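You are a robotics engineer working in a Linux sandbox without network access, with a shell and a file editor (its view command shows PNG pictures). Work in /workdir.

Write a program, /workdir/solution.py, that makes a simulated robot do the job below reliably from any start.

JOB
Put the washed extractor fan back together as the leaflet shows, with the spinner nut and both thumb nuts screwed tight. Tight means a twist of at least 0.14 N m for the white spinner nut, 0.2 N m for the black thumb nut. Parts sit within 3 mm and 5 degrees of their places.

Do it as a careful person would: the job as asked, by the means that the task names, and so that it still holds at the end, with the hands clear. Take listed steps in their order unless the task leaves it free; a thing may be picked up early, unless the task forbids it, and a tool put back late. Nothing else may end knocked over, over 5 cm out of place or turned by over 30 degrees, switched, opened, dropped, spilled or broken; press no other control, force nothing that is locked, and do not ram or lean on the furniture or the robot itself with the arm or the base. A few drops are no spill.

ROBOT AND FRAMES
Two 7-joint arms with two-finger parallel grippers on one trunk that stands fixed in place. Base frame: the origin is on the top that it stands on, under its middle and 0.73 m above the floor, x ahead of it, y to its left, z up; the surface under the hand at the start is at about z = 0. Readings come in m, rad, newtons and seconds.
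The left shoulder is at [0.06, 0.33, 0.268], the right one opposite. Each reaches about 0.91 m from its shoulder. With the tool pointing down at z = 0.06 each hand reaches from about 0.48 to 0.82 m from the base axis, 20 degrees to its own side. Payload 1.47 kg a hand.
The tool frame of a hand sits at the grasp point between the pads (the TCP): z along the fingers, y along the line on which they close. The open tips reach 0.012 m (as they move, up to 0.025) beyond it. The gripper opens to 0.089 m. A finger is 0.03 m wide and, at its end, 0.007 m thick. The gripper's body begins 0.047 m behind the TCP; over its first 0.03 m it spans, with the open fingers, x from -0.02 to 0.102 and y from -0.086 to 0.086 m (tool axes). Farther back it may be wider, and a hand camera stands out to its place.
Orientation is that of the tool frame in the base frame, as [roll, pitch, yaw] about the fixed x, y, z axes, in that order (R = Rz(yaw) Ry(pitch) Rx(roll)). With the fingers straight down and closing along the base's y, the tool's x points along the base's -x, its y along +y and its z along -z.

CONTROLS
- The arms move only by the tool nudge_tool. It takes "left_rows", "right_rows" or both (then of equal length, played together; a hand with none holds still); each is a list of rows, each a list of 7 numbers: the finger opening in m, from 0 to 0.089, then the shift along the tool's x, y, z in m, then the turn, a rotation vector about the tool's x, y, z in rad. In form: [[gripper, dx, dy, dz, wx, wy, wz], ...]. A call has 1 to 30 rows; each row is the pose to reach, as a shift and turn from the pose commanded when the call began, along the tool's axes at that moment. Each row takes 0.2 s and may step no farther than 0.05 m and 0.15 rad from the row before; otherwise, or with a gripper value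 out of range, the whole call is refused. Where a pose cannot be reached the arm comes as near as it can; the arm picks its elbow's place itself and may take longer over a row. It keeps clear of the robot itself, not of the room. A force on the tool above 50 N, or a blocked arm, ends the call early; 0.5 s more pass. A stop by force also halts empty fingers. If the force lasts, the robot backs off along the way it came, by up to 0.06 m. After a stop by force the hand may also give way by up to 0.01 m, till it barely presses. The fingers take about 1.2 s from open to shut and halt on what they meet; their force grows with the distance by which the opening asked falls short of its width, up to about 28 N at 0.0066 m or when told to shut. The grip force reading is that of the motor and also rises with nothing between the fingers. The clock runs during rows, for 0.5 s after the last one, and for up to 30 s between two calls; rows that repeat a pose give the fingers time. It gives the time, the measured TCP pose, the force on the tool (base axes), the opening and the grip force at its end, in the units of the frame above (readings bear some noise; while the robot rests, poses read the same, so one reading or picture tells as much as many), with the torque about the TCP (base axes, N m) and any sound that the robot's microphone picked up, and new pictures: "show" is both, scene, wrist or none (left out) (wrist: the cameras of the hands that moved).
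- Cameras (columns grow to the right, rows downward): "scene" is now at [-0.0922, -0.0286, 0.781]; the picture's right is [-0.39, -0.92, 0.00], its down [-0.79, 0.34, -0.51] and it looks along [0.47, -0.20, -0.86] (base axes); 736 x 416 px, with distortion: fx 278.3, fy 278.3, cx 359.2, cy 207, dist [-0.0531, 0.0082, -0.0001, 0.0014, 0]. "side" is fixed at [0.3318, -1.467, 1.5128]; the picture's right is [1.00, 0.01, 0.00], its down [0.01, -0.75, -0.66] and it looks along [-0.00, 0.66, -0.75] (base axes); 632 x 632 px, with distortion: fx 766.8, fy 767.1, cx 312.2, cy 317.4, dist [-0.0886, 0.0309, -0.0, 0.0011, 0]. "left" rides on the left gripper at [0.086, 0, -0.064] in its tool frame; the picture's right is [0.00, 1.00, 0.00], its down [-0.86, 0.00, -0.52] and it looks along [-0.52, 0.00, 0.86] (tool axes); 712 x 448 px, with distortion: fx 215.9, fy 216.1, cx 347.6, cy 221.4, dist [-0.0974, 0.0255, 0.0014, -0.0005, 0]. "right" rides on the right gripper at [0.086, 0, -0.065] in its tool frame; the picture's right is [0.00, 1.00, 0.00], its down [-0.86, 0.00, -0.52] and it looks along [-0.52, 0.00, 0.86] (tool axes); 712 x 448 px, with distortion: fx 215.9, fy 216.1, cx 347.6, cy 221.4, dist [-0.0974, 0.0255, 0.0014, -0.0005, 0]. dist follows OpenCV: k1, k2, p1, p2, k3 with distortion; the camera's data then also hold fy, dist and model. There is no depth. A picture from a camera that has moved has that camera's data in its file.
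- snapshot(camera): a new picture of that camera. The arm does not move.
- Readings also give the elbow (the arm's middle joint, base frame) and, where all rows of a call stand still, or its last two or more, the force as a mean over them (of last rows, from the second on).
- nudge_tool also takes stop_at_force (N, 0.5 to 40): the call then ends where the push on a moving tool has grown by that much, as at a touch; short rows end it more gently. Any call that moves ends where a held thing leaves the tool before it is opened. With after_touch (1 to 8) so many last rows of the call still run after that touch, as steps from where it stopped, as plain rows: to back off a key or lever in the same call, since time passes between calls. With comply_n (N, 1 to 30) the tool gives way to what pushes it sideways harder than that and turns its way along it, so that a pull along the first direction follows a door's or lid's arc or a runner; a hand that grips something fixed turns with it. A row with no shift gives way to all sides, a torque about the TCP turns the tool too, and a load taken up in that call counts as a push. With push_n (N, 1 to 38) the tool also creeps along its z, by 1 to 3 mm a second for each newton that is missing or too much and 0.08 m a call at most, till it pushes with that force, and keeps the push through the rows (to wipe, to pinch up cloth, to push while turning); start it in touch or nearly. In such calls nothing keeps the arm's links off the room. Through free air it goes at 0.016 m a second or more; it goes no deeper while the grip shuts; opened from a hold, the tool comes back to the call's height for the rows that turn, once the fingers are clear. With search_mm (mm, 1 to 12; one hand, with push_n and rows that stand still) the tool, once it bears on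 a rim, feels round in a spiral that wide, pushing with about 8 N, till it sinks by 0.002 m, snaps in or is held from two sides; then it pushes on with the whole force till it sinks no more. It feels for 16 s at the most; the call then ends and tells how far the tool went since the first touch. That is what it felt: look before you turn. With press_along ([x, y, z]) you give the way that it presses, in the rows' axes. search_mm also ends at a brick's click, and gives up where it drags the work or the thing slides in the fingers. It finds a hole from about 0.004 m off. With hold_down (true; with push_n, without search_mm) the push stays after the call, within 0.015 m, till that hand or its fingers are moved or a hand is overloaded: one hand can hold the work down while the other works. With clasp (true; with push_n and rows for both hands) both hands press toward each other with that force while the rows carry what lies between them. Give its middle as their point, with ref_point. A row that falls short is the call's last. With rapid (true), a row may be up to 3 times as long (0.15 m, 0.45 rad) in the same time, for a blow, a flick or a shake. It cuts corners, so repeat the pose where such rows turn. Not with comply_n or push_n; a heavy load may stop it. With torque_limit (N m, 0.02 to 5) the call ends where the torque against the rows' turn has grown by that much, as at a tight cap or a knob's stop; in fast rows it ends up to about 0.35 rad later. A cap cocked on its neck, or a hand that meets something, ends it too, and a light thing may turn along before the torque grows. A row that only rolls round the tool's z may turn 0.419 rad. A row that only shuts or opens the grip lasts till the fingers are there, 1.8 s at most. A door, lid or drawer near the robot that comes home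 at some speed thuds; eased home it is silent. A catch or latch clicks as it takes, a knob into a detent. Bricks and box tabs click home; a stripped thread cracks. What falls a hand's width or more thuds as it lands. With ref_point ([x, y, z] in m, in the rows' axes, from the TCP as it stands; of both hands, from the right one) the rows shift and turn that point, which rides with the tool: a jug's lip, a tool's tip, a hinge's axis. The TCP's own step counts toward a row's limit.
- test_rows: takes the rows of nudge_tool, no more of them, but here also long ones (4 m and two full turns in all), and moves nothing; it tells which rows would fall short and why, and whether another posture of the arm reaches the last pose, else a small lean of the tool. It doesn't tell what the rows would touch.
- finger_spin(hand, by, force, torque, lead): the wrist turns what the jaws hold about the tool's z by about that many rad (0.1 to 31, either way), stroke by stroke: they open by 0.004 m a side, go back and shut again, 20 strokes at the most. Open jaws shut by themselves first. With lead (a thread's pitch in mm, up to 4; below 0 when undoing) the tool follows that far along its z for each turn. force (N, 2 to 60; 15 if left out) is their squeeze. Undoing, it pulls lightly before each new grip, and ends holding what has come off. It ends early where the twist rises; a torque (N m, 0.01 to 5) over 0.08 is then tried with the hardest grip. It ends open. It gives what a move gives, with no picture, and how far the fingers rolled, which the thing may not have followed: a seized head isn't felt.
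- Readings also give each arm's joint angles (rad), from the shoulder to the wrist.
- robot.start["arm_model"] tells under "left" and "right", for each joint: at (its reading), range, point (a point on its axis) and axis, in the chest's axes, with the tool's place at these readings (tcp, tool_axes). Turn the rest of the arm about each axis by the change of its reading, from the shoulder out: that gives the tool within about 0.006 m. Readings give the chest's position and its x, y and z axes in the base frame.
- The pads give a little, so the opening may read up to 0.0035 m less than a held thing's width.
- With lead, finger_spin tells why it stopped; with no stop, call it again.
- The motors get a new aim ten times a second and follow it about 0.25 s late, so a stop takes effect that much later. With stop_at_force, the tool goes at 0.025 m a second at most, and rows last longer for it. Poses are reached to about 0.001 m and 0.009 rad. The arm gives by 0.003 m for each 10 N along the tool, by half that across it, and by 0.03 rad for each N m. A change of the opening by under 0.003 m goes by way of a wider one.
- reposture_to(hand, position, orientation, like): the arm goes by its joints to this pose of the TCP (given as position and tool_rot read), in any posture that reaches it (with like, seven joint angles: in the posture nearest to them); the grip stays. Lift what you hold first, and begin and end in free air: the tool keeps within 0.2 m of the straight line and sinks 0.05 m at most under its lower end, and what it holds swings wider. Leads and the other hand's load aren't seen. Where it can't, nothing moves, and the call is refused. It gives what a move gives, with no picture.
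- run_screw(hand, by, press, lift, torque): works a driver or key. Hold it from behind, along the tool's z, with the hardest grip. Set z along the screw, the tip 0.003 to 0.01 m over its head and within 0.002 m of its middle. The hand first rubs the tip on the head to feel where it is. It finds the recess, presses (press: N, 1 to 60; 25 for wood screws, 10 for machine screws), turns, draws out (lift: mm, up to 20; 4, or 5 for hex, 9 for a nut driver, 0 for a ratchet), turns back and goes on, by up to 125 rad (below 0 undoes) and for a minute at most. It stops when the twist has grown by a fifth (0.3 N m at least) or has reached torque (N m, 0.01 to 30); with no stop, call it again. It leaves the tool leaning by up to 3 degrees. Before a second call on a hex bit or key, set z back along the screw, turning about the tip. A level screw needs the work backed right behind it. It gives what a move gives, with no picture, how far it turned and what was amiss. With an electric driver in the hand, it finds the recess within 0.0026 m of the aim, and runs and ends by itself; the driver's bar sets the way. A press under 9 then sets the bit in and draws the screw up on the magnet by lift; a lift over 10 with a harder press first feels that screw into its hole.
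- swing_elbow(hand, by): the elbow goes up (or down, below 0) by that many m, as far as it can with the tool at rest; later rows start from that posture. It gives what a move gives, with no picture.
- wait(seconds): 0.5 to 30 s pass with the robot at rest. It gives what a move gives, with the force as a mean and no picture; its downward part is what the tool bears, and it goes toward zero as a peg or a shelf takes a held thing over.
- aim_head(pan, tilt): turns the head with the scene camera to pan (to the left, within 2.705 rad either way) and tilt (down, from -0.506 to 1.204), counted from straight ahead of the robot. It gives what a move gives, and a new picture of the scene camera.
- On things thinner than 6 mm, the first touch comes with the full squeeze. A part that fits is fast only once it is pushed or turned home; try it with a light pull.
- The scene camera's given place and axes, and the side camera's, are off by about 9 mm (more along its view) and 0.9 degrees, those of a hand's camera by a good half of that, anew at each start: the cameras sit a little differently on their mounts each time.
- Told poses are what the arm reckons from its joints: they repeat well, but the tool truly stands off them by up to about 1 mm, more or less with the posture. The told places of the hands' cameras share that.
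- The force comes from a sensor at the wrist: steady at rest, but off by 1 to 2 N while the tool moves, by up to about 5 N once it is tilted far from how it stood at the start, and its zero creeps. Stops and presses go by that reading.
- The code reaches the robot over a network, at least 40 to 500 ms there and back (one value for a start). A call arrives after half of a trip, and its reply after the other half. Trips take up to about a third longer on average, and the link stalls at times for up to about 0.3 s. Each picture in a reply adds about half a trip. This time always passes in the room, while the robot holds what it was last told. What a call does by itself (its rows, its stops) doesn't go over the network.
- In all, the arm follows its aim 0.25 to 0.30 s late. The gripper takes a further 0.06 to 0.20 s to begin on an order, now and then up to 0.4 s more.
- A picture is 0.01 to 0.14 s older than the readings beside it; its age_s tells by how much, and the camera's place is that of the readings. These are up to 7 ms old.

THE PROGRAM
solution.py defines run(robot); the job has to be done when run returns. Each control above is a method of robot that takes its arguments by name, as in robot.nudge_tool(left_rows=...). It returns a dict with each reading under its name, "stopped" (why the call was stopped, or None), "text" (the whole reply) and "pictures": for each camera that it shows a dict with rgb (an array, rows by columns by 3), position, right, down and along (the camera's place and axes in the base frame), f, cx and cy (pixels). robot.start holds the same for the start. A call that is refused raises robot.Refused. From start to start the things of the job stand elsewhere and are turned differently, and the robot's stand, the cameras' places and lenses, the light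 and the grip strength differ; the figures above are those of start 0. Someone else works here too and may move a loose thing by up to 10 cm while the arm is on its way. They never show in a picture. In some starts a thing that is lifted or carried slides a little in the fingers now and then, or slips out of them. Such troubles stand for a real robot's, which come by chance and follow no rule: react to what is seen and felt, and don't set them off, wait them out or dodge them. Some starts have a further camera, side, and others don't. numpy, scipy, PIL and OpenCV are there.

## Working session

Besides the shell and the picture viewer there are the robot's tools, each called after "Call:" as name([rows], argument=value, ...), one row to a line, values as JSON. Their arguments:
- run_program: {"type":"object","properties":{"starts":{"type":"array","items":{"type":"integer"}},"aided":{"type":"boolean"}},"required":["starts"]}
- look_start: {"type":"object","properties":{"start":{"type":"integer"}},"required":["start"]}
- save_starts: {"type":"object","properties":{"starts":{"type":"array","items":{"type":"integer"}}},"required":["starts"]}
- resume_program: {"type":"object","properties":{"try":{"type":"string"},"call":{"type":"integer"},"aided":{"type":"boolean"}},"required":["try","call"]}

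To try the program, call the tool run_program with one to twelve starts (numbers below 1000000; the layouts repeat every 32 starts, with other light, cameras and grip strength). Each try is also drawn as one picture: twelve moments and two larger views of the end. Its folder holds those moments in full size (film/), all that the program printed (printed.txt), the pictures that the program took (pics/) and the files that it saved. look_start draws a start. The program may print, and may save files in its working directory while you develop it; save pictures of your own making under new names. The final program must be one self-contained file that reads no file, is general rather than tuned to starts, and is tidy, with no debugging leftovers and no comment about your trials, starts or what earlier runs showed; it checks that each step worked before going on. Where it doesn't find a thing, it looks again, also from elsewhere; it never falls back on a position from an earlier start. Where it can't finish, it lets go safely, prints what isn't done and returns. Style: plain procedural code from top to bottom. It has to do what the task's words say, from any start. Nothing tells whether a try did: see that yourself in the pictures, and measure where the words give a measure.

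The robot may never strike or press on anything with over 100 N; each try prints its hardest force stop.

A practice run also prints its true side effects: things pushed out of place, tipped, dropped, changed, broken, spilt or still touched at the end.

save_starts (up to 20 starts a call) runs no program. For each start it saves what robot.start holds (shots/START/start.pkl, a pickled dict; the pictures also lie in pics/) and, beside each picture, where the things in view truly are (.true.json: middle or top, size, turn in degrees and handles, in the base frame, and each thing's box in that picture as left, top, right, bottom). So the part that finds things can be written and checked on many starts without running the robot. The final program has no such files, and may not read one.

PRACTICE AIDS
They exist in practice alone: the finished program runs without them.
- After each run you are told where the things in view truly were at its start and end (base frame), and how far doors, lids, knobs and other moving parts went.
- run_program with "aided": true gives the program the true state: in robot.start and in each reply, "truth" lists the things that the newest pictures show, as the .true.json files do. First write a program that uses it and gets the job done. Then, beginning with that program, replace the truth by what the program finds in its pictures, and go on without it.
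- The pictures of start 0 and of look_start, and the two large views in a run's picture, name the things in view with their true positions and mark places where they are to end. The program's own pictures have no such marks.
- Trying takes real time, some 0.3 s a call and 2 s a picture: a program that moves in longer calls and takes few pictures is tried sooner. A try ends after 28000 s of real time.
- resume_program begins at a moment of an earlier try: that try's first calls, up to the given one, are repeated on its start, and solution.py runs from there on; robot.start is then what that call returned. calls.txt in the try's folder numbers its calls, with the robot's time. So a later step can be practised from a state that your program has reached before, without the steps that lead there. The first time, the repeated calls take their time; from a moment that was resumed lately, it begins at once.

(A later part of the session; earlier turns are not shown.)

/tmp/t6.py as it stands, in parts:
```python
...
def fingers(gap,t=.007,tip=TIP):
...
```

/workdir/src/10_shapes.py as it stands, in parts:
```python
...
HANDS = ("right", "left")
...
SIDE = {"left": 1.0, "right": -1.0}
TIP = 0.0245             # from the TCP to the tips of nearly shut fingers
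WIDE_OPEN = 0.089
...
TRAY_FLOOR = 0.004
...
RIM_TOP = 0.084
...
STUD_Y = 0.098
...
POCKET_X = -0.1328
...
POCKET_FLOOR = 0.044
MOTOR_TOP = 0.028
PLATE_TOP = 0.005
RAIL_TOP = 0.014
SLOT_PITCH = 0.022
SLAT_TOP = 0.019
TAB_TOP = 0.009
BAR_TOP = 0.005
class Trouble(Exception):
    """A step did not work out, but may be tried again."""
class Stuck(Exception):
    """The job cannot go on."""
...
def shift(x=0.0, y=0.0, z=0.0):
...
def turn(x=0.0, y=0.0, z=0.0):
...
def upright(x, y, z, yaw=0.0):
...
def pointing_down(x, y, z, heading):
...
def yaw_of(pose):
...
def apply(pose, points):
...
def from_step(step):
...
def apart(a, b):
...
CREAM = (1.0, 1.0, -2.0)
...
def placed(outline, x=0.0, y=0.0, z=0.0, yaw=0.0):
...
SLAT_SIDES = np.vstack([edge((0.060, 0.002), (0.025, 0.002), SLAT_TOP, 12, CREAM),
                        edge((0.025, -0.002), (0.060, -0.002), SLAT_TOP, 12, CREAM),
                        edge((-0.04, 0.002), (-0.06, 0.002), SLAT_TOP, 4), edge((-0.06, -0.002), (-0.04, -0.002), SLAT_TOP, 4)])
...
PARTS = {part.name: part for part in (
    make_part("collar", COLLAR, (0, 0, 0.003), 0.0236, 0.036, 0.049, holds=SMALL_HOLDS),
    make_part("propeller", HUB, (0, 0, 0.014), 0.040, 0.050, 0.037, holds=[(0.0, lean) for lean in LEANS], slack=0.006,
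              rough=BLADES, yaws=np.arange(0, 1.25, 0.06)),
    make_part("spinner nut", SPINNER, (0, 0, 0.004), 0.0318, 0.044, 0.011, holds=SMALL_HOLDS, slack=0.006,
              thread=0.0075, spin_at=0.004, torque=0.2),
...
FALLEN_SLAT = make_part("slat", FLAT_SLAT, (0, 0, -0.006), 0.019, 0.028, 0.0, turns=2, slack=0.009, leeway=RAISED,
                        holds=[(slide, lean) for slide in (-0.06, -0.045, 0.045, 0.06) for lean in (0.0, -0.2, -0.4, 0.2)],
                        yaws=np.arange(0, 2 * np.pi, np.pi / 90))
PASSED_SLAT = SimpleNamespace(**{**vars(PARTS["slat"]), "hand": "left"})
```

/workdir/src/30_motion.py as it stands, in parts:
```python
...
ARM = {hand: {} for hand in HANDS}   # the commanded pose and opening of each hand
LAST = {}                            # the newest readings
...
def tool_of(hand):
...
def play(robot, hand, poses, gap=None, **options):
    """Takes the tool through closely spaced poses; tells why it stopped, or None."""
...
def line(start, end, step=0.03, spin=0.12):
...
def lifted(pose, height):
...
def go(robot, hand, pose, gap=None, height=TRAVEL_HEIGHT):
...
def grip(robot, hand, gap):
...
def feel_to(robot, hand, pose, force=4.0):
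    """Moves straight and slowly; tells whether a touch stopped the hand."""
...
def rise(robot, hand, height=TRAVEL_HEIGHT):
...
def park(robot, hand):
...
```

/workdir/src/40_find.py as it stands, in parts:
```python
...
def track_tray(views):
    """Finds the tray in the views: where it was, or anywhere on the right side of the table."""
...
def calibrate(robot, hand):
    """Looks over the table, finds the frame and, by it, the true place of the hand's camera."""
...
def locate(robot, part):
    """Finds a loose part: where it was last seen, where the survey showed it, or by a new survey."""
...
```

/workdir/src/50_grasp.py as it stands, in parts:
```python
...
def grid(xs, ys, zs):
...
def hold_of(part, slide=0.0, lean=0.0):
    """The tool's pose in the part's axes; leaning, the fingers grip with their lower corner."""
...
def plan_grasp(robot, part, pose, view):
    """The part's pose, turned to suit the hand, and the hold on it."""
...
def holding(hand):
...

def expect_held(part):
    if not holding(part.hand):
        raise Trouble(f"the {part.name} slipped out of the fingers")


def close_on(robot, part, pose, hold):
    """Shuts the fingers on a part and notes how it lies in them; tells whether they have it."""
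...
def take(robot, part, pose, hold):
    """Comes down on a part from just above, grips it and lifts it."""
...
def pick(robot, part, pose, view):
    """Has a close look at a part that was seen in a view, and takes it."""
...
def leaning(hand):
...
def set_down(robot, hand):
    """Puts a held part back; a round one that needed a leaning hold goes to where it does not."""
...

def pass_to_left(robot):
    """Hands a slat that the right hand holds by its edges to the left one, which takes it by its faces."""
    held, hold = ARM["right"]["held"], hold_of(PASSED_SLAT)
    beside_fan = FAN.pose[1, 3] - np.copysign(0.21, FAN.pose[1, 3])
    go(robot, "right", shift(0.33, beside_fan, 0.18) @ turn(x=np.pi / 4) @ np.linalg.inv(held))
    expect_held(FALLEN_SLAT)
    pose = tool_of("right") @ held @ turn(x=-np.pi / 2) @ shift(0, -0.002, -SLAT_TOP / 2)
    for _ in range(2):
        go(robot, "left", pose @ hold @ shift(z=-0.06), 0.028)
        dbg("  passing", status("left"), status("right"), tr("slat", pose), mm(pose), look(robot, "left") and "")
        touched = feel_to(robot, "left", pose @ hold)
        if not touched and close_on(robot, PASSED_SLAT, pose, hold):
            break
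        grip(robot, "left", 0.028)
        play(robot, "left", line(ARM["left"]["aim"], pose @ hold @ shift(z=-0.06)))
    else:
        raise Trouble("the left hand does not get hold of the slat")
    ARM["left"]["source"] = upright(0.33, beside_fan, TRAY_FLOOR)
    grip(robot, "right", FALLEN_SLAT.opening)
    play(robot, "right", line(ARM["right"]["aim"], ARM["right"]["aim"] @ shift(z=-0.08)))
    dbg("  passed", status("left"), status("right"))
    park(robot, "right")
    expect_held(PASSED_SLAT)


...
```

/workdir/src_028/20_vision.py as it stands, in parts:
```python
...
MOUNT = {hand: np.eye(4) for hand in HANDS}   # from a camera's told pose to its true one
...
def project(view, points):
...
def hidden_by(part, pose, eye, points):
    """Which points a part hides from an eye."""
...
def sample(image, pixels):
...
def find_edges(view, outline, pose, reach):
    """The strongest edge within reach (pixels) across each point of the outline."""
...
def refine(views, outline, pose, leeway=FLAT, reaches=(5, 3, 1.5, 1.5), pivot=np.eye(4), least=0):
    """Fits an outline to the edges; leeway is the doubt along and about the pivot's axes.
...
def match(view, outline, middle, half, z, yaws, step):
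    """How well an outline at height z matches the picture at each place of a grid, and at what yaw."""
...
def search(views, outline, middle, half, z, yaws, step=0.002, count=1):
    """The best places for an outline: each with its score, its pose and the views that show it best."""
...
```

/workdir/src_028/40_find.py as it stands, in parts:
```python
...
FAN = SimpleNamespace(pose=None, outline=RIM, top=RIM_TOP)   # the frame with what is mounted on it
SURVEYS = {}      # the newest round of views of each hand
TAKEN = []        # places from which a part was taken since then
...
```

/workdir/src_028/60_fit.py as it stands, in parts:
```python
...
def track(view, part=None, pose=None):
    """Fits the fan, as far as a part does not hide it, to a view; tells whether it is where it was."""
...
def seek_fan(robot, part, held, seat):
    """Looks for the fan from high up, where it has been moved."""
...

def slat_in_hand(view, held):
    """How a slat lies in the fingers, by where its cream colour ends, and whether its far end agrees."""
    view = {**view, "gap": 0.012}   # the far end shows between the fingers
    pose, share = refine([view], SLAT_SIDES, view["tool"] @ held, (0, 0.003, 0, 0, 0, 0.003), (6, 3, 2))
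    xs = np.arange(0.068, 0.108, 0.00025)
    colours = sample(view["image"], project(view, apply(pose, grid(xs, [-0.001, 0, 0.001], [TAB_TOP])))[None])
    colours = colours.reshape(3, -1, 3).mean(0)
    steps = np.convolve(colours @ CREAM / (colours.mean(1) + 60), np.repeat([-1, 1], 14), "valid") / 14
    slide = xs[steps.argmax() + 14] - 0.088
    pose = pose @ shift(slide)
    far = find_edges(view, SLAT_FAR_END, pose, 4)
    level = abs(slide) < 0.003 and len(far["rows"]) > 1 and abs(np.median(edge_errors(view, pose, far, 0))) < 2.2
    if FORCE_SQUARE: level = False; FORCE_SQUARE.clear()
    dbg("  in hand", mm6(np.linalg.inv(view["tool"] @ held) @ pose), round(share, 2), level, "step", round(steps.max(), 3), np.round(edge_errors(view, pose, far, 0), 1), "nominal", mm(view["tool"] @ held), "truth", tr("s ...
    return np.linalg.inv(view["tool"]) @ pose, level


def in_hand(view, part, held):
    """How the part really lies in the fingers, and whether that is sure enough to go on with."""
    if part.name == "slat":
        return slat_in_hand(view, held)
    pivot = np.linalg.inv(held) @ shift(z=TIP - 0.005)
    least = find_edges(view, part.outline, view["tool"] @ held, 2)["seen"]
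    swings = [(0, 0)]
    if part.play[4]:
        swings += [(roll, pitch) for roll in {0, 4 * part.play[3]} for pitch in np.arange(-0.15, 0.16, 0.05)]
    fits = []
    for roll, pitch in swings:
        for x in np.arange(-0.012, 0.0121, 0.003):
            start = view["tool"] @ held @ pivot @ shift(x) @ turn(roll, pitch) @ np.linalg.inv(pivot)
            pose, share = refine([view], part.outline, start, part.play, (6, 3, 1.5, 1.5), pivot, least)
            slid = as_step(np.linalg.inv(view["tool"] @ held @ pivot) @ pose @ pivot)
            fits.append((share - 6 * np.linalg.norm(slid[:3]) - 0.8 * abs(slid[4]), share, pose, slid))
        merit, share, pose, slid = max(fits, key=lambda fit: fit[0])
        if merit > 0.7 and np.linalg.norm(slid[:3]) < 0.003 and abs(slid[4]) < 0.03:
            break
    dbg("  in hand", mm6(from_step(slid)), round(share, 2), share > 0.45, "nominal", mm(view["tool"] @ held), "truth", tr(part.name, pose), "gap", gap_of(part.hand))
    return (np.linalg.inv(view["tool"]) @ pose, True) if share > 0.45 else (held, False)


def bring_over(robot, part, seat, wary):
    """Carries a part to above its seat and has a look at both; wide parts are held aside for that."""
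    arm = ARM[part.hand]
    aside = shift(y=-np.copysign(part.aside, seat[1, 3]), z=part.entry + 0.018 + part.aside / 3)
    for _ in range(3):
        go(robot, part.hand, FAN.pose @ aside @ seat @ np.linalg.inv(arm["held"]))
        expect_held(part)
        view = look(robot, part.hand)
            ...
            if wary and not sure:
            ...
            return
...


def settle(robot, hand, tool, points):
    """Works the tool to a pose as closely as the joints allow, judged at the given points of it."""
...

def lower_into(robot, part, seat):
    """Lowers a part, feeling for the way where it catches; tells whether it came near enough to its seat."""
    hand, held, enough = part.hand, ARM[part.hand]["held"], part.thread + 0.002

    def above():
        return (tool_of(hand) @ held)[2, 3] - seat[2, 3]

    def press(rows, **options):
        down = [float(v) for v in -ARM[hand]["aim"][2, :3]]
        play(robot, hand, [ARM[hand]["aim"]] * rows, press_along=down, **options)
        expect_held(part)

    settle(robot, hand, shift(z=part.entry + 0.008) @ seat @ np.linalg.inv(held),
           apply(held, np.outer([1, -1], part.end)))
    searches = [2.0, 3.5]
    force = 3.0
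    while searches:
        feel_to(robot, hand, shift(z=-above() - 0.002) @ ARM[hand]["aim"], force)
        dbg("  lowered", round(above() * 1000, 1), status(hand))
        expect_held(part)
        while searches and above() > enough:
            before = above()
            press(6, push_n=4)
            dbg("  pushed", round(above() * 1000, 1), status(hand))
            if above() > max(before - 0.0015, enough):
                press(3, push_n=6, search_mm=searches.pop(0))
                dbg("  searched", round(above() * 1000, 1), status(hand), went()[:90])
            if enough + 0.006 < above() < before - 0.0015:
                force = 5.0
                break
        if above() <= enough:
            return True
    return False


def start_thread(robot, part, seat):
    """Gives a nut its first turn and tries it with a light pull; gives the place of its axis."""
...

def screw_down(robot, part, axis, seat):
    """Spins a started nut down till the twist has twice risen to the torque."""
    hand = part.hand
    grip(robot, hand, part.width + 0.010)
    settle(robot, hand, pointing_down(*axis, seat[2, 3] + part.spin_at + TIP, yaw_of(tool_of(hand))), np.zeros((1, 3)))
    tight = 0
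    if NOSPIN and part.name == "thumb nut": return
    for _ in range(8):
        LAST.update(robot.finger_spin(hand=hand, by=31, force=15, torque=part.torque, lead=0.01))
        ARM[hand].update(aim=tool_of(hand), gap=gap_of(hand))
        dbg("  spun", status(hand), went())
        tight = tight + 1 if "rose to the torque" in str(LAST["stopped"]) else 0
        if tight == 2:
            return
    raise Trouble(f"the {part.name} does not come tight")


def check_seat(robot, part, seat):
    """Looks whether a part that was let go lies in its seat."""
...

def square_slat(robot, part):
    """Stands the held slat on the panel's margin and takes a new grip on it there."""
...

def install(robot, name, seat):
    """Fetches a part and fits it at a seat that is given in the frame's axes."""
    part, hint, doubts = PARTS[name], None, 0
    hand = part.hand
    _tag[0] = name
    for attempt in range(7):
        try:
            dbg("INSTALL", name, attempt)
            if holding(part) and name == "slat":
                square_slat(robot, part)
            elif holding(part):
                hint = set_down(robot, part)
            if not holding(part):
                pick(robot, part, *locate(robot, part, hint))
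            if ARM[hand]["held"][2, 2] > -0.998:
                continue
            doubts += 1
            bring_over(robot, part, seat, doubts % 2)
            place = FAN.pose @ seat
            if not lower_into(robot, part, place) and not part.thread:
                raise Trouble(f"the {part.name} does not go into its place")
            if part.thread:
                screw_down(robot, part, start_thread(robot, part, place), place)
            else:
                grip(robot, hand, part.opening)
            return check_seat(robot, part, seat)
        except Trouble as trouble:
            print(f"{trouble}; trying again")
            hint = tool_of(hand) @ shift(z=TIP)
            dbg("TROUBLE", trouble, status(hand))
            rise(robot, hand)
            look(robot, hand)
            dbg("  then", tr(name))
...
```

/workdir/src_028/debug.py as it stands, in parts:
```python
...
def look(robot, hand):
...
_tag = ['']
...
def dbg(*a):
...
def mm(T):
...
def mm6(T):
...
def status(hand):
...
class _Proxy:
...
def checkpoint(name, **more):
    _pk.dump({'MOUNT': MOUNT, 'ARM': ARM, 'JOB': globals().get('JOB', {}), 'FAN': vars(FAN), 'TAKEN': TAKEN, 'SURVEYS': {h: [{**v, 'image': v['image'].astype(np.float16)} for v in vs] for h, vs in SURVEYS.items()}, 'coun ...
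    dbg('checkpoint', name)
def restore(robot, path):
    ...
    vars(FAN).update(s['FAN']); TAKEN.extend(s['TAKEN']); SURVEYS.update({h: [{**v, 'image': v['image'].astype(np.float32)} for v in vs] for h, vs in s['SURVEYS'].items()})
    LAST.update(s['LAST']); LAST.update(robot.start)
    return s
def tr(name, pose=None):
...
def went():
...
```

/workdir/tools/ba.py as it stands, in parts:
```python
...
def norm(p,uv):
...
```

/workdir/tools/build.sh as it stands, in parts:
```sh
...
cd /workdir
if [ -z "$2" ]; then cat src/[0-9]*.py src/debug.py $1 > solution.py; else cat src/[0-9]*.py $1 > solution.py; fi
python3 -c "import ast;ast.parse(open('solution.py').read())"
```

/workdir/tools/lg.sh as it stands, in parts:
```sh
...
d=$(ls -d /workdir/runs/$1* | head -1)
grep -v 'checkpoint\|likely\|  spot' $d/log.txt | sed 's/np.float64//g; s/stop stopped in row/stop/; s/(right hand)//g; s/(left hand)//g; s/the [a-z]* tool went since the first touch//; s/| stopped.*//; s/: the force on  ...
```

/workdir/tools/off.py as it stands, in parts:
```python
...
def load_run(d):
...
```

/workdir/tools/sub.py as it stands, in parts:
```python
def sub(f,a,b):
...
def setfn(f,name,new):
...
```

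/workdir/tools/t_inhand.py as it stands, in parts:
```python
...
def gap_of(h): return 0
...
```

```bash
cd /workdir && python3 - <<'E'
exec(open('tools/sub.py').read())
f='50_grasp.py'
setfn(f,'pass_to_left','''
def pass_to_left(robot):
    """Hands a slat that the right hand holds by its edges to the left one, which takes it by its faces."""
    held, hold = ARM["right"]["held"], hold_of(PASSED_SLAT)
    beside_fan = FAN.pose[1, 3] - np.copysign(0.21, FAN.pose[1, 3])
    go(robot, "right", shift(0.33, beside_fan, 0.18) @ turn(x=np.pi / 4) @ np.linalg.inv(held))
    expect_held(FALLEN_SLAT)
    pose = tool_of("right") @ held @ turn(x=-np.pi / 2) @ shift(0, -0.002, -SLAT_TOP / 2)
    go(robot, "left", pose @ hold @ shift(z=-0.06), 0.028)
    dbg("  passing", status("left"), status("right"), look(robot, "left") and "", tr("slat", pose), mm(pose))
    passed = not feel_to(robot, "left", pose @ hold) and close_on(robot, PASSED_SLAT, pose, hold)
    ARM["left"]["source"] = upright(0.33, beside_fan, TRAY_FLOOR)
    leaving = "right" if passed else "left"
    grip(robot, leaving, 0.028)
    play(robot, leaving, line(ARM[leaving]["aim"], ARM[leaving]["aim"] @ shift(z=-0.08)))
    dbg("  passed", passed, status("left"), status("right"))
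    park(robot, leaving)
    if not passed:
        raise Trouble("the left hand did not get hold of the slat")
''')
setfn(f,'fetch','''
def fetch(robot, part):
    """Finds a loose part and picks it up, with the other hand out of the way."""
    park(robot, "left" if part.hand == "right" else "right")
    kind, pose, view = locate(robot, part)
    HINTS[part.name].append(pose)
    pick(robot, kind, pose, view)
''')
sub(f,'''def expect_held(''','''def held_part():
    return next((ARM[hand]["part"] for hand in HANDS if holding(hand)), None)


def expect_held(''')

f='60_fit.py'
setfn(f,'slat_in_hand','''
def slat_in_hand(view, held):
    """How a slat lies in the fingers, by its sides and by where its cream colour ends."""
    view = {**view, "gap": 0.012}   # its far part shows between the fingers
    pose, share = refine([view], SLAT_SIDES, view["tool"] @ held, (0, 0.003, 0, 0, 0, 0.003), (6, 3, 2))
    xs = np.arange(0.068, 0.108, 0.00025)
    colours = sample(view["image"], project(view, apply(pose, grid(xs, [-0.001, 0, 0.001], [TAB_TOP])))[None])
    colours = colours.reshape(3, -1, 3).mean(0)
    steps = np.convolve(colours @ CREAM / (colours.mean(1) + 60), np.repeat([-1, 1], 14), "valid") / 14
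    pose = pose @ shift(xs[steps.argmax() + 14] - 0.088)
    dbg("  in hand", mm6(np.linalg.inv(view["tool"] @ held) @ pose), round(share, 2), "step", round(steps.max(), 3), "nominal", mm(view["tool"] @ held), "truth", tr("slat", pose))
    return np.linalg.inv(view["tool"]) @ pose if steps.max() > 0.05 else held
''')
sub(f,'''    """How the part really lies in the fingers, and whether that is sure enough to go on with."""''','''    """How the part really lies in the fingers."""''')
sub(f,'''            fits.append((share - 6 * np.linalg.norm(slid[:3]) - 0.8 * abs(slid[4]), share, pose, slid))
        merit, share, pose, slid = max''','''            fits.append((share - 6 * np.linalg.norm(slid[:3]) - 0.8 * abs(slid[4]), share, slid))
        merit, share, slid = max''')
sub(f,'''    dbg("  in hand", mm6(from_step(slid)), round(share, 2), share > 0.45, "nominal", mm(view["tool"] @ held), "truth", tr(part.name, pose), "gap", gap_of(part.hand))
    return (np.linalg.inv(view["tool"]) @ pose, True) if share > 0.45 else (held, False)
''','''    dbg("  in hand", mm6(from_step(slid)), round(share, 2), "nominal", mm(view["tool"] @ held), "truth", tr(part.name, view["tool"] @ held), "gap", gap_of(part.hand))
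    if part.turns > 2 and abs(slid[0]) < 0.004:   # the fingers hide so much of a round part that a small slide is unsure
        slid[0] *= 0.3
    return held @ pivot @ from_step(slid) @ np.linalg.inv(pivot) if share > 0.45 else held
''')
setfn(f,'bring_over','''
def bring_over(robot, part, seat):
    """Carries a part to above its seat and has a look at both; wide parts are held aside for that."""
    arm = ARM[part.hand]
    aside = shift(y=-np.copysign(part.aside, seat[1, 3]), z=part.entry + 0.018 + part.aside / 3)
    for _ in range(3):
        go(robot, part.hand, FAN.pose @ aside @ seat @ np.linalg.inv(arm["held"]))
        expect_held(part)
        view = look(robot, part.hand)
        arm["held"] = in_hand(view, part, arm["held"])
        if track(view, part, view["tool"] @ arm["held"]):
            return
        seek_fan(robot, part, arm["held"], seat)
    raise Trouble("the fan does not stay put")
''')
setfn(f,'lower_into','''
def lower_into(robot, part, seat):
    """Lowers a part, feeling for the way where it catches; tells whether it came near enough to its seat."""
    hand, held = part.hand, ARM[part.hand]["held"]
    home = part.thread + 0.002

    def above():
        return (tool_of(hand) @ held)[2, 3] - seat[2, 3]

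    def descend(force):
        feel_to(robot, hand, shift(z=-above() - 0.002) @ ARM[hand]["aim"], force)
        dbg("  lowered", round(above() * 1000, 1), status(hand))
        expect_held(part)

    def press(rows, **options):
        down = [float(v) for v in -ARM[hand]["aim"][2, :3]]
        play(robot, hand, [ARM[hand]["aim"]] * rows, press_along=down, **options)
        dbg("  searched" if "search_mm" in options else "  pushed", round(above() * 1000, 1), status(hand))
        expect_held(part)

    settle(robot, hand, shift(z=part.entry + 0.008) @ seat @ np.linalg.inv(held),
           apply(held, np.outer([1, -1], part.end)))
    descend(3.0)
    for spiral in (2.0, 3.5, None):
        before = np.inf
        while home < above() < before - 0.0015:
            before = above()
            press(6, push_n=4)
            if home + 0.006 < above() < before - 0.0015:
                descend(5.0)
        if above() <= max(home, 0.004):
            return True
        if spiral:
            press(3, push_n=6, search_mm=spiral)
    return False
''')
setfn(f,'screw_down','''
def screw_down(robot, part, axis, seat):
    """Spins a started nut down till the twist has twice risen to the torque; tells how far it was turned."""
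    hand = part.hand
    grip(robot, hand, part.width + 0.010)
    settle(robot, hand, pointing_down(*axis, seat[2, 3] + part.spin_at + TIP, yaw_of(tool_of(hand))), np.zeros((1, 3)))
    tight, turned = 0, 0.0
    if NOSPIN and part.name == "thumb nut": return 99
    for _ in range(8):
        LAST.update(robot.finger_spin(hand=hand, by=31, force=15, torque=part.torque, lead=0.01))
        ARM[hand].update(aim=tool_of(hand), gap=gap_of(hand))
        dbg("  spun", status(hand), went(), repr(LAST.get("fingers rolled")))
        turned += abs(LAST["fingers rolled"])
        tight = tight + 1 if "rose to the torque" in str(LAST["stopped"]) else 0
        if tight == 2:
            return turned
    raise Stuck(f"the {part.name} does not come tight")
''')
setfn(f,'check_seat','''
def height_over_seat(view, part, place):
    """How high over its seat a view shows a part."""
    leeway = (0, 0, 0.01, 0, 0, 0) if part.turns > 2 else (0.0005, 0.0003, 0.01, 0.03 * (part.name != "slat"), 0.03, 0.003)
    least = find_edges(view, part.outline, place, 2)["seen"]
    fits = [refine([view], part.outline, shift(z=z) @ place, leeway, least=least) for z in (0.0, 0.007, 0.014)]
    pose, share = max(fits, key=lambda fit: fit[1] - 20 * abs(fit[0][2, 3] - place[2, 3]))
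    dbg("  check", [(round((p[2, 3] - place[2, 3]) * 1000, 1), round(s, 2)) for p, s in fits], "truth", tr(part.name, pose))
    return pose[2, 3] - place[2, 3] if share > 0.4 else 0.0


def check_seat(robot, part, seat):
    """Draws the hand back from a part that it has let go, and tells how high over its seat that lies."""
    hand = part.hand
    over = lifted(ARM[hand]["aim"], max(tool_of(hand)[2, 3] + 0.04, 0.13))
    go(robot, hand, shift(x=0.06 * (part.name == "slat")) @ over, height=over[2, 3])
    view = look(robot, hand)
    if part.name != "panel":
        track(view, part, FAN.pose @ seat)
    return height_over_seat(view, part, FAN.pose @ seat)


def note_fitted(part, seat):
    """Adds a part on top of the frame to the outline by which the fan is tracked."""
    if seat[2, 3] >= RIM_TOP:
        covered = hidden_by(part, seat, apply(seat, [0, 0, 9.0]), FAN.outline[:, :3] * [1, 1, 0])
        added = placed(part.outline[::2 if part.name == "slat" else 1], *seat[:3, 3], yaw_of(seat))
        FAN.outline, FAN.top = np.vstack([FAN.outline[~covered], added]), 0.118
''')
setfn(f,'square_slat','''
def gauge_slat(robot, hand):
    """Rests the held slat on the panel's margin to feel how far it has slid out of the fingers."""
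    held = ARM[hand]["held"]
    margin = FAN.pose @ upright(0.1, 0, RIM_TOP + PLATE_TOP, -np.pi / 2)
    go(robot, hand, shift(z=0.025) @ margin @ np.linalg.inv(held))
    feel_to(robot, hand, shift(z=-0.008) @ margin @ np.linalg.inv(held), 3.0)
    pose = tool_of(hand) @ held
    ARM[hand]["held"] = np.linalg.inv(tool_of(hand)) @ shift(z=margin[2, 3] - pose[2, 3]) @ pose
    dbg("  gauged", round((margin[2, 3] - pose[2, 3]) * 1000, 1), status(hand))


def fit(robot, part, seat, may_retake):
    """Fits the held part and lets go; one that then shows too high is taken again. Tells whether it is in place."""
    bring_over(robot, part, seat)
    place = FAN.pose @ seat
    lowered = lower_into(robot, part, place)
    if part.thread:
        turned = screw_down(robot, part, start_thread(robot, part, place), place)
        if check_seat(robot, part, seat) > 0.003 and turned < 20:
            raise Stuck(f"the {part.name} has jammed above its seat")
        return True
    if not lowered:
        raise Trouble(f"the {part.name} does not go into its place")
    grip(robot, part.hand, part.release)
    height = check_seat(robot, part, seat)
    if FORCE and FORCE[0] == "retake " + part.name: height = 0.0041; FORCE.pop(0)
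    if height < 0.004 or not may_retake:
        return True
    place = shift(z=height) @ FAN.pose @ seat
    go(robot, part.hand, shift(z=0.038) @ place @ hold_of(part), part.opening)
    take(robot, part, place, hold_of(part))
    return False
''')
setfn(f,'install','''
def install(robot, name, seat):
    """Fetches a part and fits it at a seat that is given in the frame's axes."""
    _tag[0] = name
    failures = retakes = 0
    for _ in range(20):
        part = held_part()
        try:
            dbg("INSTALL", name, _, part and part.hand)
            if part is None:
                failures = 0
                fetch(robot, PARTS[name])
                if FORCE and FORCE[0][0] == "drop" and FORCE[0][1] == name: force_drop(robot, *FORCE.pop(0)[2:])
            elif failures > 1 and (part is FALLEN_SLAT or name != "slat") or part.turns > 2 and leaning(part.hand):
                set_down(robot, part.hand)
            elif part is FALLEN_SLAT:
                pass_to_left(robot)
            elif failures and name == "slat":
                failures = 0
                gauge_slat(robot, part.hand)
            elif fit(robot, part, seat, retakes < 2):
                HINTS[name].pop()
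                return note_fitted(part, seat)
            else:
                retakes += 1
        except Trouble as trouble:
            print(f"{trouble}; trying again")
            dbg("TROUBLE", trouble, status(PARTS[name].hand))
            if "slipped" in str(trouble): dbg("  then", look(robot, PARTS[name].hand) and "", tr(name))
            failures += 1
    raise Stuck(f"the {name} is not in place")
''')
E
cat > src/main_full.py <<'E'


# ------------------------------------------------------------------- the job

def assemble(robot, first=0):
    def step(k):
        if k >= first: checkpoint(str(k))
        return k >= first
    def put(*a):
        try:
            install(robot, *a)
        except Stuck as stuck:
            if not DEV_SKIP or a[0] == "panel" or held_part(): raise
            print("SKIPPED", stuck); dbg("SKIPPED", stuck)
    if step(0):
        for hand in HANDS:
            park(robot, hand)
        calibrate(robot, "right")
        track_tray(SURVEYS["right"])
    if step(1): put("collar", upright(0, 0, MOTOR_TOP))
    if step(2): put("propeller", upright(0, 0, 0.040))
    if step(3): put("spinner nut", upright(0, 0, 0.066, 0.8))
    if step(4): put("oil trap", upright(POCKET_X, 0, POCKET_FLOOR, np.pi / 2))
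    if step(5):
        park(robot, "right")
        calibrate(robot, "left")
    if step(6): put("panel", upright(0, 0, RIM_TOP))
    for k in range(7):
        if step(7 + k): put("slat", upright((3 - k) * SLOT_PITCH, 0, RIM_TOP + PLATE_TOP, -np.pi / 2))
    for k, side in enumerate(HANDS):
        if step(15 + k): put("clamp bar", upright(0, SIDE[side] * STUD_Y, RIM_TOP + RAIL_TOP))
    for k, side in enumerate(HANDS):
        if step(18 + k): put("thumb nut", upright(0, SIDE[side] * STUD_Y, RIM_TOP + RAIL_TOP + BAR_TOP, 0.8))
    step(20)
    park(robot, "right")


RESUME = None
NOSPIN = True
FORCE = []
DEV_SKIP = True


def run(robot):
    robot = _Proxy(robot)
    LAST.update(robot.start)
    for hand in HANDS:
        ARM[hand].update(aim=tool_of(hand), gap=WIDE_OPEN)
    if RESUME: restore(robot, f'{RESUME[0]}/ck_{RESUME[1]}')
    try:
        assemble(robot, RESUME[1] if RESUME else 0)
    except (Trouble, Stuck) as trouble:
        print("Not done:", trouble)
E
python3 - <<'E'
exec(open('/workdir/tools/sub.py').read())
f='debug.py'
sub(f,"'TAKEN': TAKEN, ","'TAKEN': TAKEN, 'TRAY': TRAY.pose, 'HINTS': HINTS, ")
sub(f,"    LAST.update(s['LAST']); LAST.update(robot.start)\n","""    LAST.update(s['LAST']); LAST.update(robot.start); HINTS.update(s.get('HINTS', {}))
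    if 'TRAY' in s: TRAY.pose = s['TRAY']
    elif 'right' in SURVEYS: track_tray(SURVEYS['right'])
""")
open('/workdir/src/debug.py','a').write('''def force_drop(robot, offset, height, roll):
    hand = held_part().hand
    pose = shift(*offset, height) @ ARM[hand]['source'] @ turn(x=roll)
    go(robot, hand, pose @ np.linalg.inv(ARM[hand]['held']))
    grip(robot, hand, 0.03); rise(robot, hand)
    dbg('FORCED DROP', look(robot, hand) and '', tr(ARM[hand]['part'].name, pose))
''')
E
grep -n "FORCE_SQUARE" -r src tools; grep -h -A12 "finger_spin" runs/027_start12/calls_full.txt | grep -v "left_\|chest\|right_" | head -20;  grep -n "rolled" runs/027_start12/calls_full.txt | head -3; cat tools/t_inhand.py | head -40
```

```text
tools/off.py:39:FORCE_SQUARE=[]
## 114 finger_spin {'hand': 'right', 'force': 15, 'torque': 0.2, 'by': 31.0, 'lead': 1.25} 
 time_s: 271.6
--
## 115 finger_spin {'hand': 'right', 'force': 15, 'torque': 0.2, 'by': 27.143360527015822, 'lead': 1.25} 
 time_s: 335.2
--
## 116 finger_spin {'hand': 'right', 'force': 15, 'torque': 0.2, 'by': 18.59822850925155, 'lead': 1.25} 
 time_s: 361.0
--
## 117 finger_spin {'hand': 'right', 'force': 15, 'torque': 0.2, 'by': 6.0, 'lead': 0.01} 
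 time_s: 373.9
--
## 425 finger_spin {'hand': 'right', 'force': 15, 'torque': 0.27, 'by': 31.0, 'lead': 1.0} 
 time_s: 1024.3
--
## 426 finger_spin {'hand': 'right', 'force': 15, 'torque': 0.27, 'by': 23.24778563656487, 'lead': 1.0} 
 time_s: 1091.1
--
## 427 finger_spin {'hand': 'right', 'force': 15, 'torque': 0.27, 'by': 6.283185307180115, 'lead': 1.0} 
 time_s: 1116.3
1777:fingers rolled: 17.628
1802:fingers rolled: 15.708
1827:fingers rolled: 2.321
exec(open('/workdir/tools/off.py').read())
import re,time
def tr(*a): return ''
def gap_of(h): return 0
def dbg(*a): global last; last=a
SL="slat"
rng=np.random.default_rng(0)
names=sys.argv[1].split(',')
for run in sys.argv[2:]:
    V=load_run(run); print(run)
    for l in open(glob.glob(f'/workdir/runs/{run}*/log.txt')[0]):
        m=re.match(r'\[\d+ c\d+ v(\d+)\]\s+in hand.*nominal \[([^\]]*)\] truth (.*) gap',l)
        if not m: continue
        v=V[int(m[1])]; MOUNT[v['hand']]=v['mount']; part=PARTS[v['tag']]
        if not any(n in part.name for n in names): continue
        n=np.array(m[2].split(),float); P=upright(*n[:3]/1000,np.radians(n[3]))
        held=np.linalg.inv(v['tool'])@P
        s0,_=in_hand(v,part,held); out=f"{m[1]} {v['tag']} {last[1]} {last[2]} {last[3]} {last[4:7] if part.name==SL else str()} |"
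        pivot=np.linalg.inv(s0) @ shift(z=TIP - 0.005)
        for k in range(3):
            d=from_step([rng.uniform(-.011,.011),0,rng.uniform(-.003,.003)*(part.turns==2),0,rng.uniform(-.13,.13)*(part.turns==2),0])
            s,_=in_hand(v,part,s0@pivot@d@np.linalg.inv(pivot)); out+=f" {mm6(np.linalg.inv(s0@pivot)@s@pivot)[[0,2,4]]} {last[2]} {last[3]}"
        print(out)
```

```bash
cd /workdir && sed -i 's/^FORCE_SQUARE=\[\]/FORCE=[]\ndef tr(*a): return ""/' tools/off.py && cat > tools/t_check.py <<'E'
exec(open('/workdir/tools/off.py').read())
import re
def dbg(*a): global last; last=a
SEATS={'collar':[upright(0,0,MOTOR_TOP)],'propeller':[upright(0,0,.04)],'spinner nut':[upright(0,0,.066,.8)],'oil trap':[upright(POCKET_X,0,POCKET_FLOOR,np.pi/2)],'panel':[upright(0,0,RIM_TOP)],
 'slat':[upright((3-k)*SLOT_PITCH,0,RIM_TOP+PLATE_TOP,-np.pi/2) for k in range(7)],'clamp bar':[upright(0,s*STUD_Y,RIM_TOP+RAIL_TOP) for s in (-1,1)],'thumb nut':[upright(0,s*STUD_Y,RIM_TOP+RAIL_TOP+BAR_TOP,.8) for s in(-1,1)]}
R={}
for run in sys.argv[1:]:
    V=load_run(run); fan=None
    for l in open(glob.glob(f'/workdir/runs/{run}*/log.txt')[0]):
        m=re.match(r'\[\d+ c\d+ v(\d+)\]\s+(track|frame \w+) \[([^\]]*)\]',l)
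        if m: n=np.array(m[3].split(),float); fan=upright(*n[:3]/1000,np.radians(n[3]))
        m=re.match(r'\[\d+ c\d+ v(\d+)\]\s+check',l)
        if not m: continue
        v=V[int(m[1])]; MOUNT[v['hand']]=v['mount']; part=PARTS[v['tag']]
        ref=v['tool'][:3,3]-[0.06*(part.name=='slat'),0,0]
        seat=min(SEATS[part.name],key=lambda s:np.linalg.norm((fan@s)[:2,3]-ref[:2]))
        h=height_over_seat(v,part,fan@seat); a=last[1]
        h2=height_over_seat(v,part,shift(z=-.007)@fan@seat)
        R.setdefault(part.name,[]).append((round(h*1000,1),round(h2*1000-7,1)))
        if h>.003 and part.name!='thumb nut': print(run,m[1],part.name,a)
for k in R: print(k,' '.join(f'{a}/{b}' for a,b in R[k]))
E
python3 tools/t_check.py 028_start{3,19,32,33,37,38,39,40,46,55,58,63} 027_start12 | sed 's/np.float64//g'
cat > tools/t_plan.py <<'E'
exec(open('/workdir/tools/off.py').read())
import re,time
def within_reach(*a): return True
def dbg(*a):
    if 'spot' not in a[0]: print('    ',*a)
run,name=sys.argv[1:3]
V=load_run(run); L=open(glob.glob(f'/workdir/runs/{run}*/log.txt')[0]).read()
n=np.array(re.search(r'frame right \[([^\]]*)\]',L)[1].split(),float); FAN.pose=upright(*n[:3]/1000,np.radians(n[3]))
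MOUNT['right']=V[14]['mount']; track_tray(V[:8])
done=[]
for m in re.finditer(r'v(\d+)\]\s+spot '+name+r' \S+ \[([^\]]*)\] (\S+)',L):
    if float(m[3])<.6: continue
    n=np.array(m[2].split(),float); p=upright(*n[:3]/1000,np.radians(n[3])); v=V[int(m[1])]
    if any(apart(p,q)<.005 for q in done): continue
    done.append(p); track_tray([v]); t=time.time()
    try: plan_grasp(None,PARTS[name],p,v)
    except Trouble as e: print('   ',mm(p),e)
    print('     t',round(time.time()-t,1))
E
for a in "028_start32 collar" "028_start63 collar" "028_start55 collar"; do echo $a; python3 tools/t_plan.py $a; done; echo 46; python3 tools/t_plan.py 028_start46 "thumb nut"; echo 19;  python3 tools/t_plan.py 028_start19 slat | grep -v "tray\| t "
```

```text
028_start32 collar
       tray [ 308.  -510.2    0.    -0.3] 0.9
       tray [ 307.3 -509.     0.    -0.2] 0.94
       choice 1.04 [ 156.6 -461.8    2.     0. ] [ -4.5   0.  -30.3  -0.  -21.5  -0. ] 0 of 16
     t 0.3
028_start63 collar
       tray [ 306.5 -309.9    0.     0.3] 0.96
       tray [ 308.  -123.2    0.     0.3] 0.33
    [118.2  -1.9   2.   -1.6] no hold is within reach
     t 1.3
028_start55 collar
       tray [ 359.8 -260.4    0.    -0. ] 0.94
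       tray [ 360.  -259.1    0.     0. ] 0.96
       choice 1.63 [426.4 -96.2   2.  -90.1] [  8.7   0.  -27.6  -0.   -4.3  -0. ] 0 of 3
     t 1.0
       tray [ 361.2 -256.8    0.    -0.2] 0.93
       choice 0.17 [ 432.5 -223.4    2.    15. ] [  0.    0.  -27.5   0.    0.    0. ] 0 of 693
     t 1.2
46
       tray [ 307.3 -512.2    0.    -0.5] 0.91
       tray [ 305.5 -510.3    0.    -1.1] 0.97
       choice 0.39 [ 400.3 -540.5    2.   -90.1] [  0.    0.  -31.5   0.    0.    0. ] 0 of 681
     t 1.5
       tray [ 305.8 -512.     0.    -1.1] 0.98
       choice 1.04 [ 151.2 -492.6    2.     0.1] [ -5.9   0.  -30.9   0.  -12.9  -0. ] 0 of 40
     t 0.8
       tray [ 301.5 -509.6    0.    -0.6] 0.94
       choice 1.03 [ 147.4 -497.     2.     0.1] [ -5.9   0.  -30.9   0.  -12.9  -0. ] 0 of 36
     t 1.1
19
       choice 0.43 [ 224.5 -290.7    2.1  -89.9] [ -4.1   0.  -30.6   0.   25.8   0. ] 0 of 11
       choice 0.09 [ 313.1 -290.2    2.3  -89.9] [  0.    0.  -27.5   0.    0.    0. ] 0 of 34
       choice 0.09 [ 291.1 -290.2    2.8  -89.9] [  0.    0.  -27.5   0.    0.    0. ] 0 of 34
       choice 0.23 [ 246.9 -290.5    2.9  -89.9] [  0.    0.  -27.5   0.    0.    0. ] 0 of 24
       choice 0.09 [ 268.8 -290.5    2.2  -89.9] [  0.    0.  -27.5   0.    0.    0. ] 0 of 34
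       choice 0.09 [ 335.3 -290.2    2.2  -89.9] [  0.    0.  -27.5   0.    0.    0. ] 0 of 34
       choice 0.6 [ 202.6 -290.7    2.8  -90. ] [ -5.4   0.  -30.7   0.   34.4   0. ] 0 of 4
       choice 0.09 [ 313.  -306.8    5.9  -89.9] [  0.    0.  -27.5   0.    0.    0. ] 0 of 34
       choice 0.09 [ 313.2 -276.6    8.2  -89.9] [  0.    0.  -27.5   0.    0.    0. ] 0 of 34
       choice 0.09 [ 291.4 -277.1    3.6  -89.9] [  0.    0.  -27.5   0.    0.    0. ] 0 of 34
       choice 0.09 [ 268.7 -270.4   -1.7  -90. ] [  0.    0.  -27.5   0.    0.    0. ] 0 of 34
       choice 0.41 [ 223.5 -271.9   -2.2  -90. ] [ -3.5   0.  -30.3  -0.   21.5   0. ] 0 of 12
       choice 0.82 [ 201.  -309.8   -2.3  -90. ] [ -5.4   0.  -30.7   0.   34.4   0. ] 0 of 2
       choice 0.6 [ 202.2 -269.8    0.7  -90. ] [ -4.1   0.  -30.6   0.   25.8   0. ] 0 of 8
       choice 0.46 [ 223.4 -306.1   -2.8  -90. ] [ -4.8   0.  -30.7   0.   30.1   0. ] 0 of 7
       choice 0.36 [ 224.5 -249.7   -0.2  -89.9] [ -2.1   0.  -29.2   0.   12.9   0. ] 0 of 13
       choice 0.61 [ 201.3 -253.6   -2.5  -89.9] [ -3.5   0.  -30.3  -0.   21.5   0. ] 0 of 9
       choice 0.09 [ 269.5 -257.6    7.   -90.2] [  0.    0.  -27.5   0.    0.    0. ] 0 of 34
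       choice 0.59 [ 269.5 -230.     3.9  -90. ] [ -5.4   0.  -30.7   0.   34.4   0. ] 0 of 31
    [301.5 -33.6  -1.3   0.3] no hold is within reach
    [350.4 -25.9 -14.4   0.3] no hold is within reach
    [315.  -25.  -16.3   0.3] no hold is within reach
    [284.8 -34.7   0.5   0.3] no hold is within reach
    [260.5 -30.   -8.    0.3] no hold is within reach
    [280.  -19.7 -32.1   0.2] no hold is within reach
    [295.9 -19.9 -31.4   0.2] no hold is within reach
    [263.7 -20.4 -30.6   0.3] no hold is within reach
    [247.5 -21.4 -28.7   0.4] no hold is within reach
    [ 231.5  -21.6  -28.3 -179.6] no hold is within reach
       choice 0.09 [ 313.4 -268.8    4.5  -89.9] [  0.    0.  -27.5   0.    0.    0. ] 0 of 34
       choice 0.38 [ 224.3 -262.6   -0.6  -90. ] [ -2.8   0.  -29.8   0.   17.2   0. ] 0 of 14
       choice 0.41 [ 224.4 -278.9   -0.2  -90. ] [ -3.5   0.  -30.3  -0.   21.5   0. ] 0 of 10
    [308.1 -27.  -12.4   0.3] no hold is within reach
    [311.3 -39.4   9.3   0.3] no hold is within reach
    [341.  -26.  -13.7   0.2] no hold is within reach
    [250.1 -28.9  -9.6   0.4] no hold is within reach
    [299.6 -15.  -42.1   0.3] no hold is within reach
    [213.5 -23.7 -23.3   0.5] no hold is within reach
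    [311.  -33.5  -1.1   0.2] no hold is within reach
    [279.7 -28.7  -9.6   0.3] no hold is within reach
    [265.2 -36.    2.9   0.3] no hold is within reach
    [258.9 -24.5 -20.8   0.3] no hold is within reach
    [256.1 -19.1 -33.4   0.3] no hold is within reach
    [218.3 -19.2 -44.5   0.5] no hold is within reach
       choice 0.1 [ 269.2 -247.7    2.7  -90. ] [  0.    0.  -27.5   0.    0.    0. ] 0 of 33
       choice 0.37 [ 224.  -244.7   -3.2  -90. ] [ -2.1   0.  -29.2   0.   12.9   0. ] 0 of 15
       choice 0.69 [ 270.1 -220.8    7.6   89.9] [ -4.8   0.  -30.7   0.   30.1   0. ] 0 of 20
    [331.3 -25.9 -14.1   0.2] no hold is within reach
    [290.6 -26.4 -13.5   0.3] no hold is within reach
    [273.  -37.1   5.2   0.2] no hold is within reach
       choice 0.39 [ 224.  -256.5   -0.2  -90. ] [ -2.8   0.  -29.8   0.   17.2   0. ] 0 of 14
    [299.8 -38.7   8.1   0.3] no hold is within reach
    [285.7 -29.3  -8.6   0.3] no hold is within reach
    [334.3 -38.7   8.4   0.3] no hold is within reach
    [319.2 -34.9   1.7   0.3] no hold is within reach
       choice 0.09 [ 269.7 -263.     5.2  -90.1] [  0.    0.  -27.5   0.    0.    0. ] 0 of 34
    [225.9 -24.6 -20.8   0.4] no hold is within reachTraceback (most recent call last):
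  File "/workdir/tools/t_check.py", line 14, in <module>
    v=V[int(m[1])]; MOUNT[v['hand']]=v['mount']; part=PARTS[v['tag']]
                                                      ~~~~~^^^^^^^^^^
KeyError: ''
```

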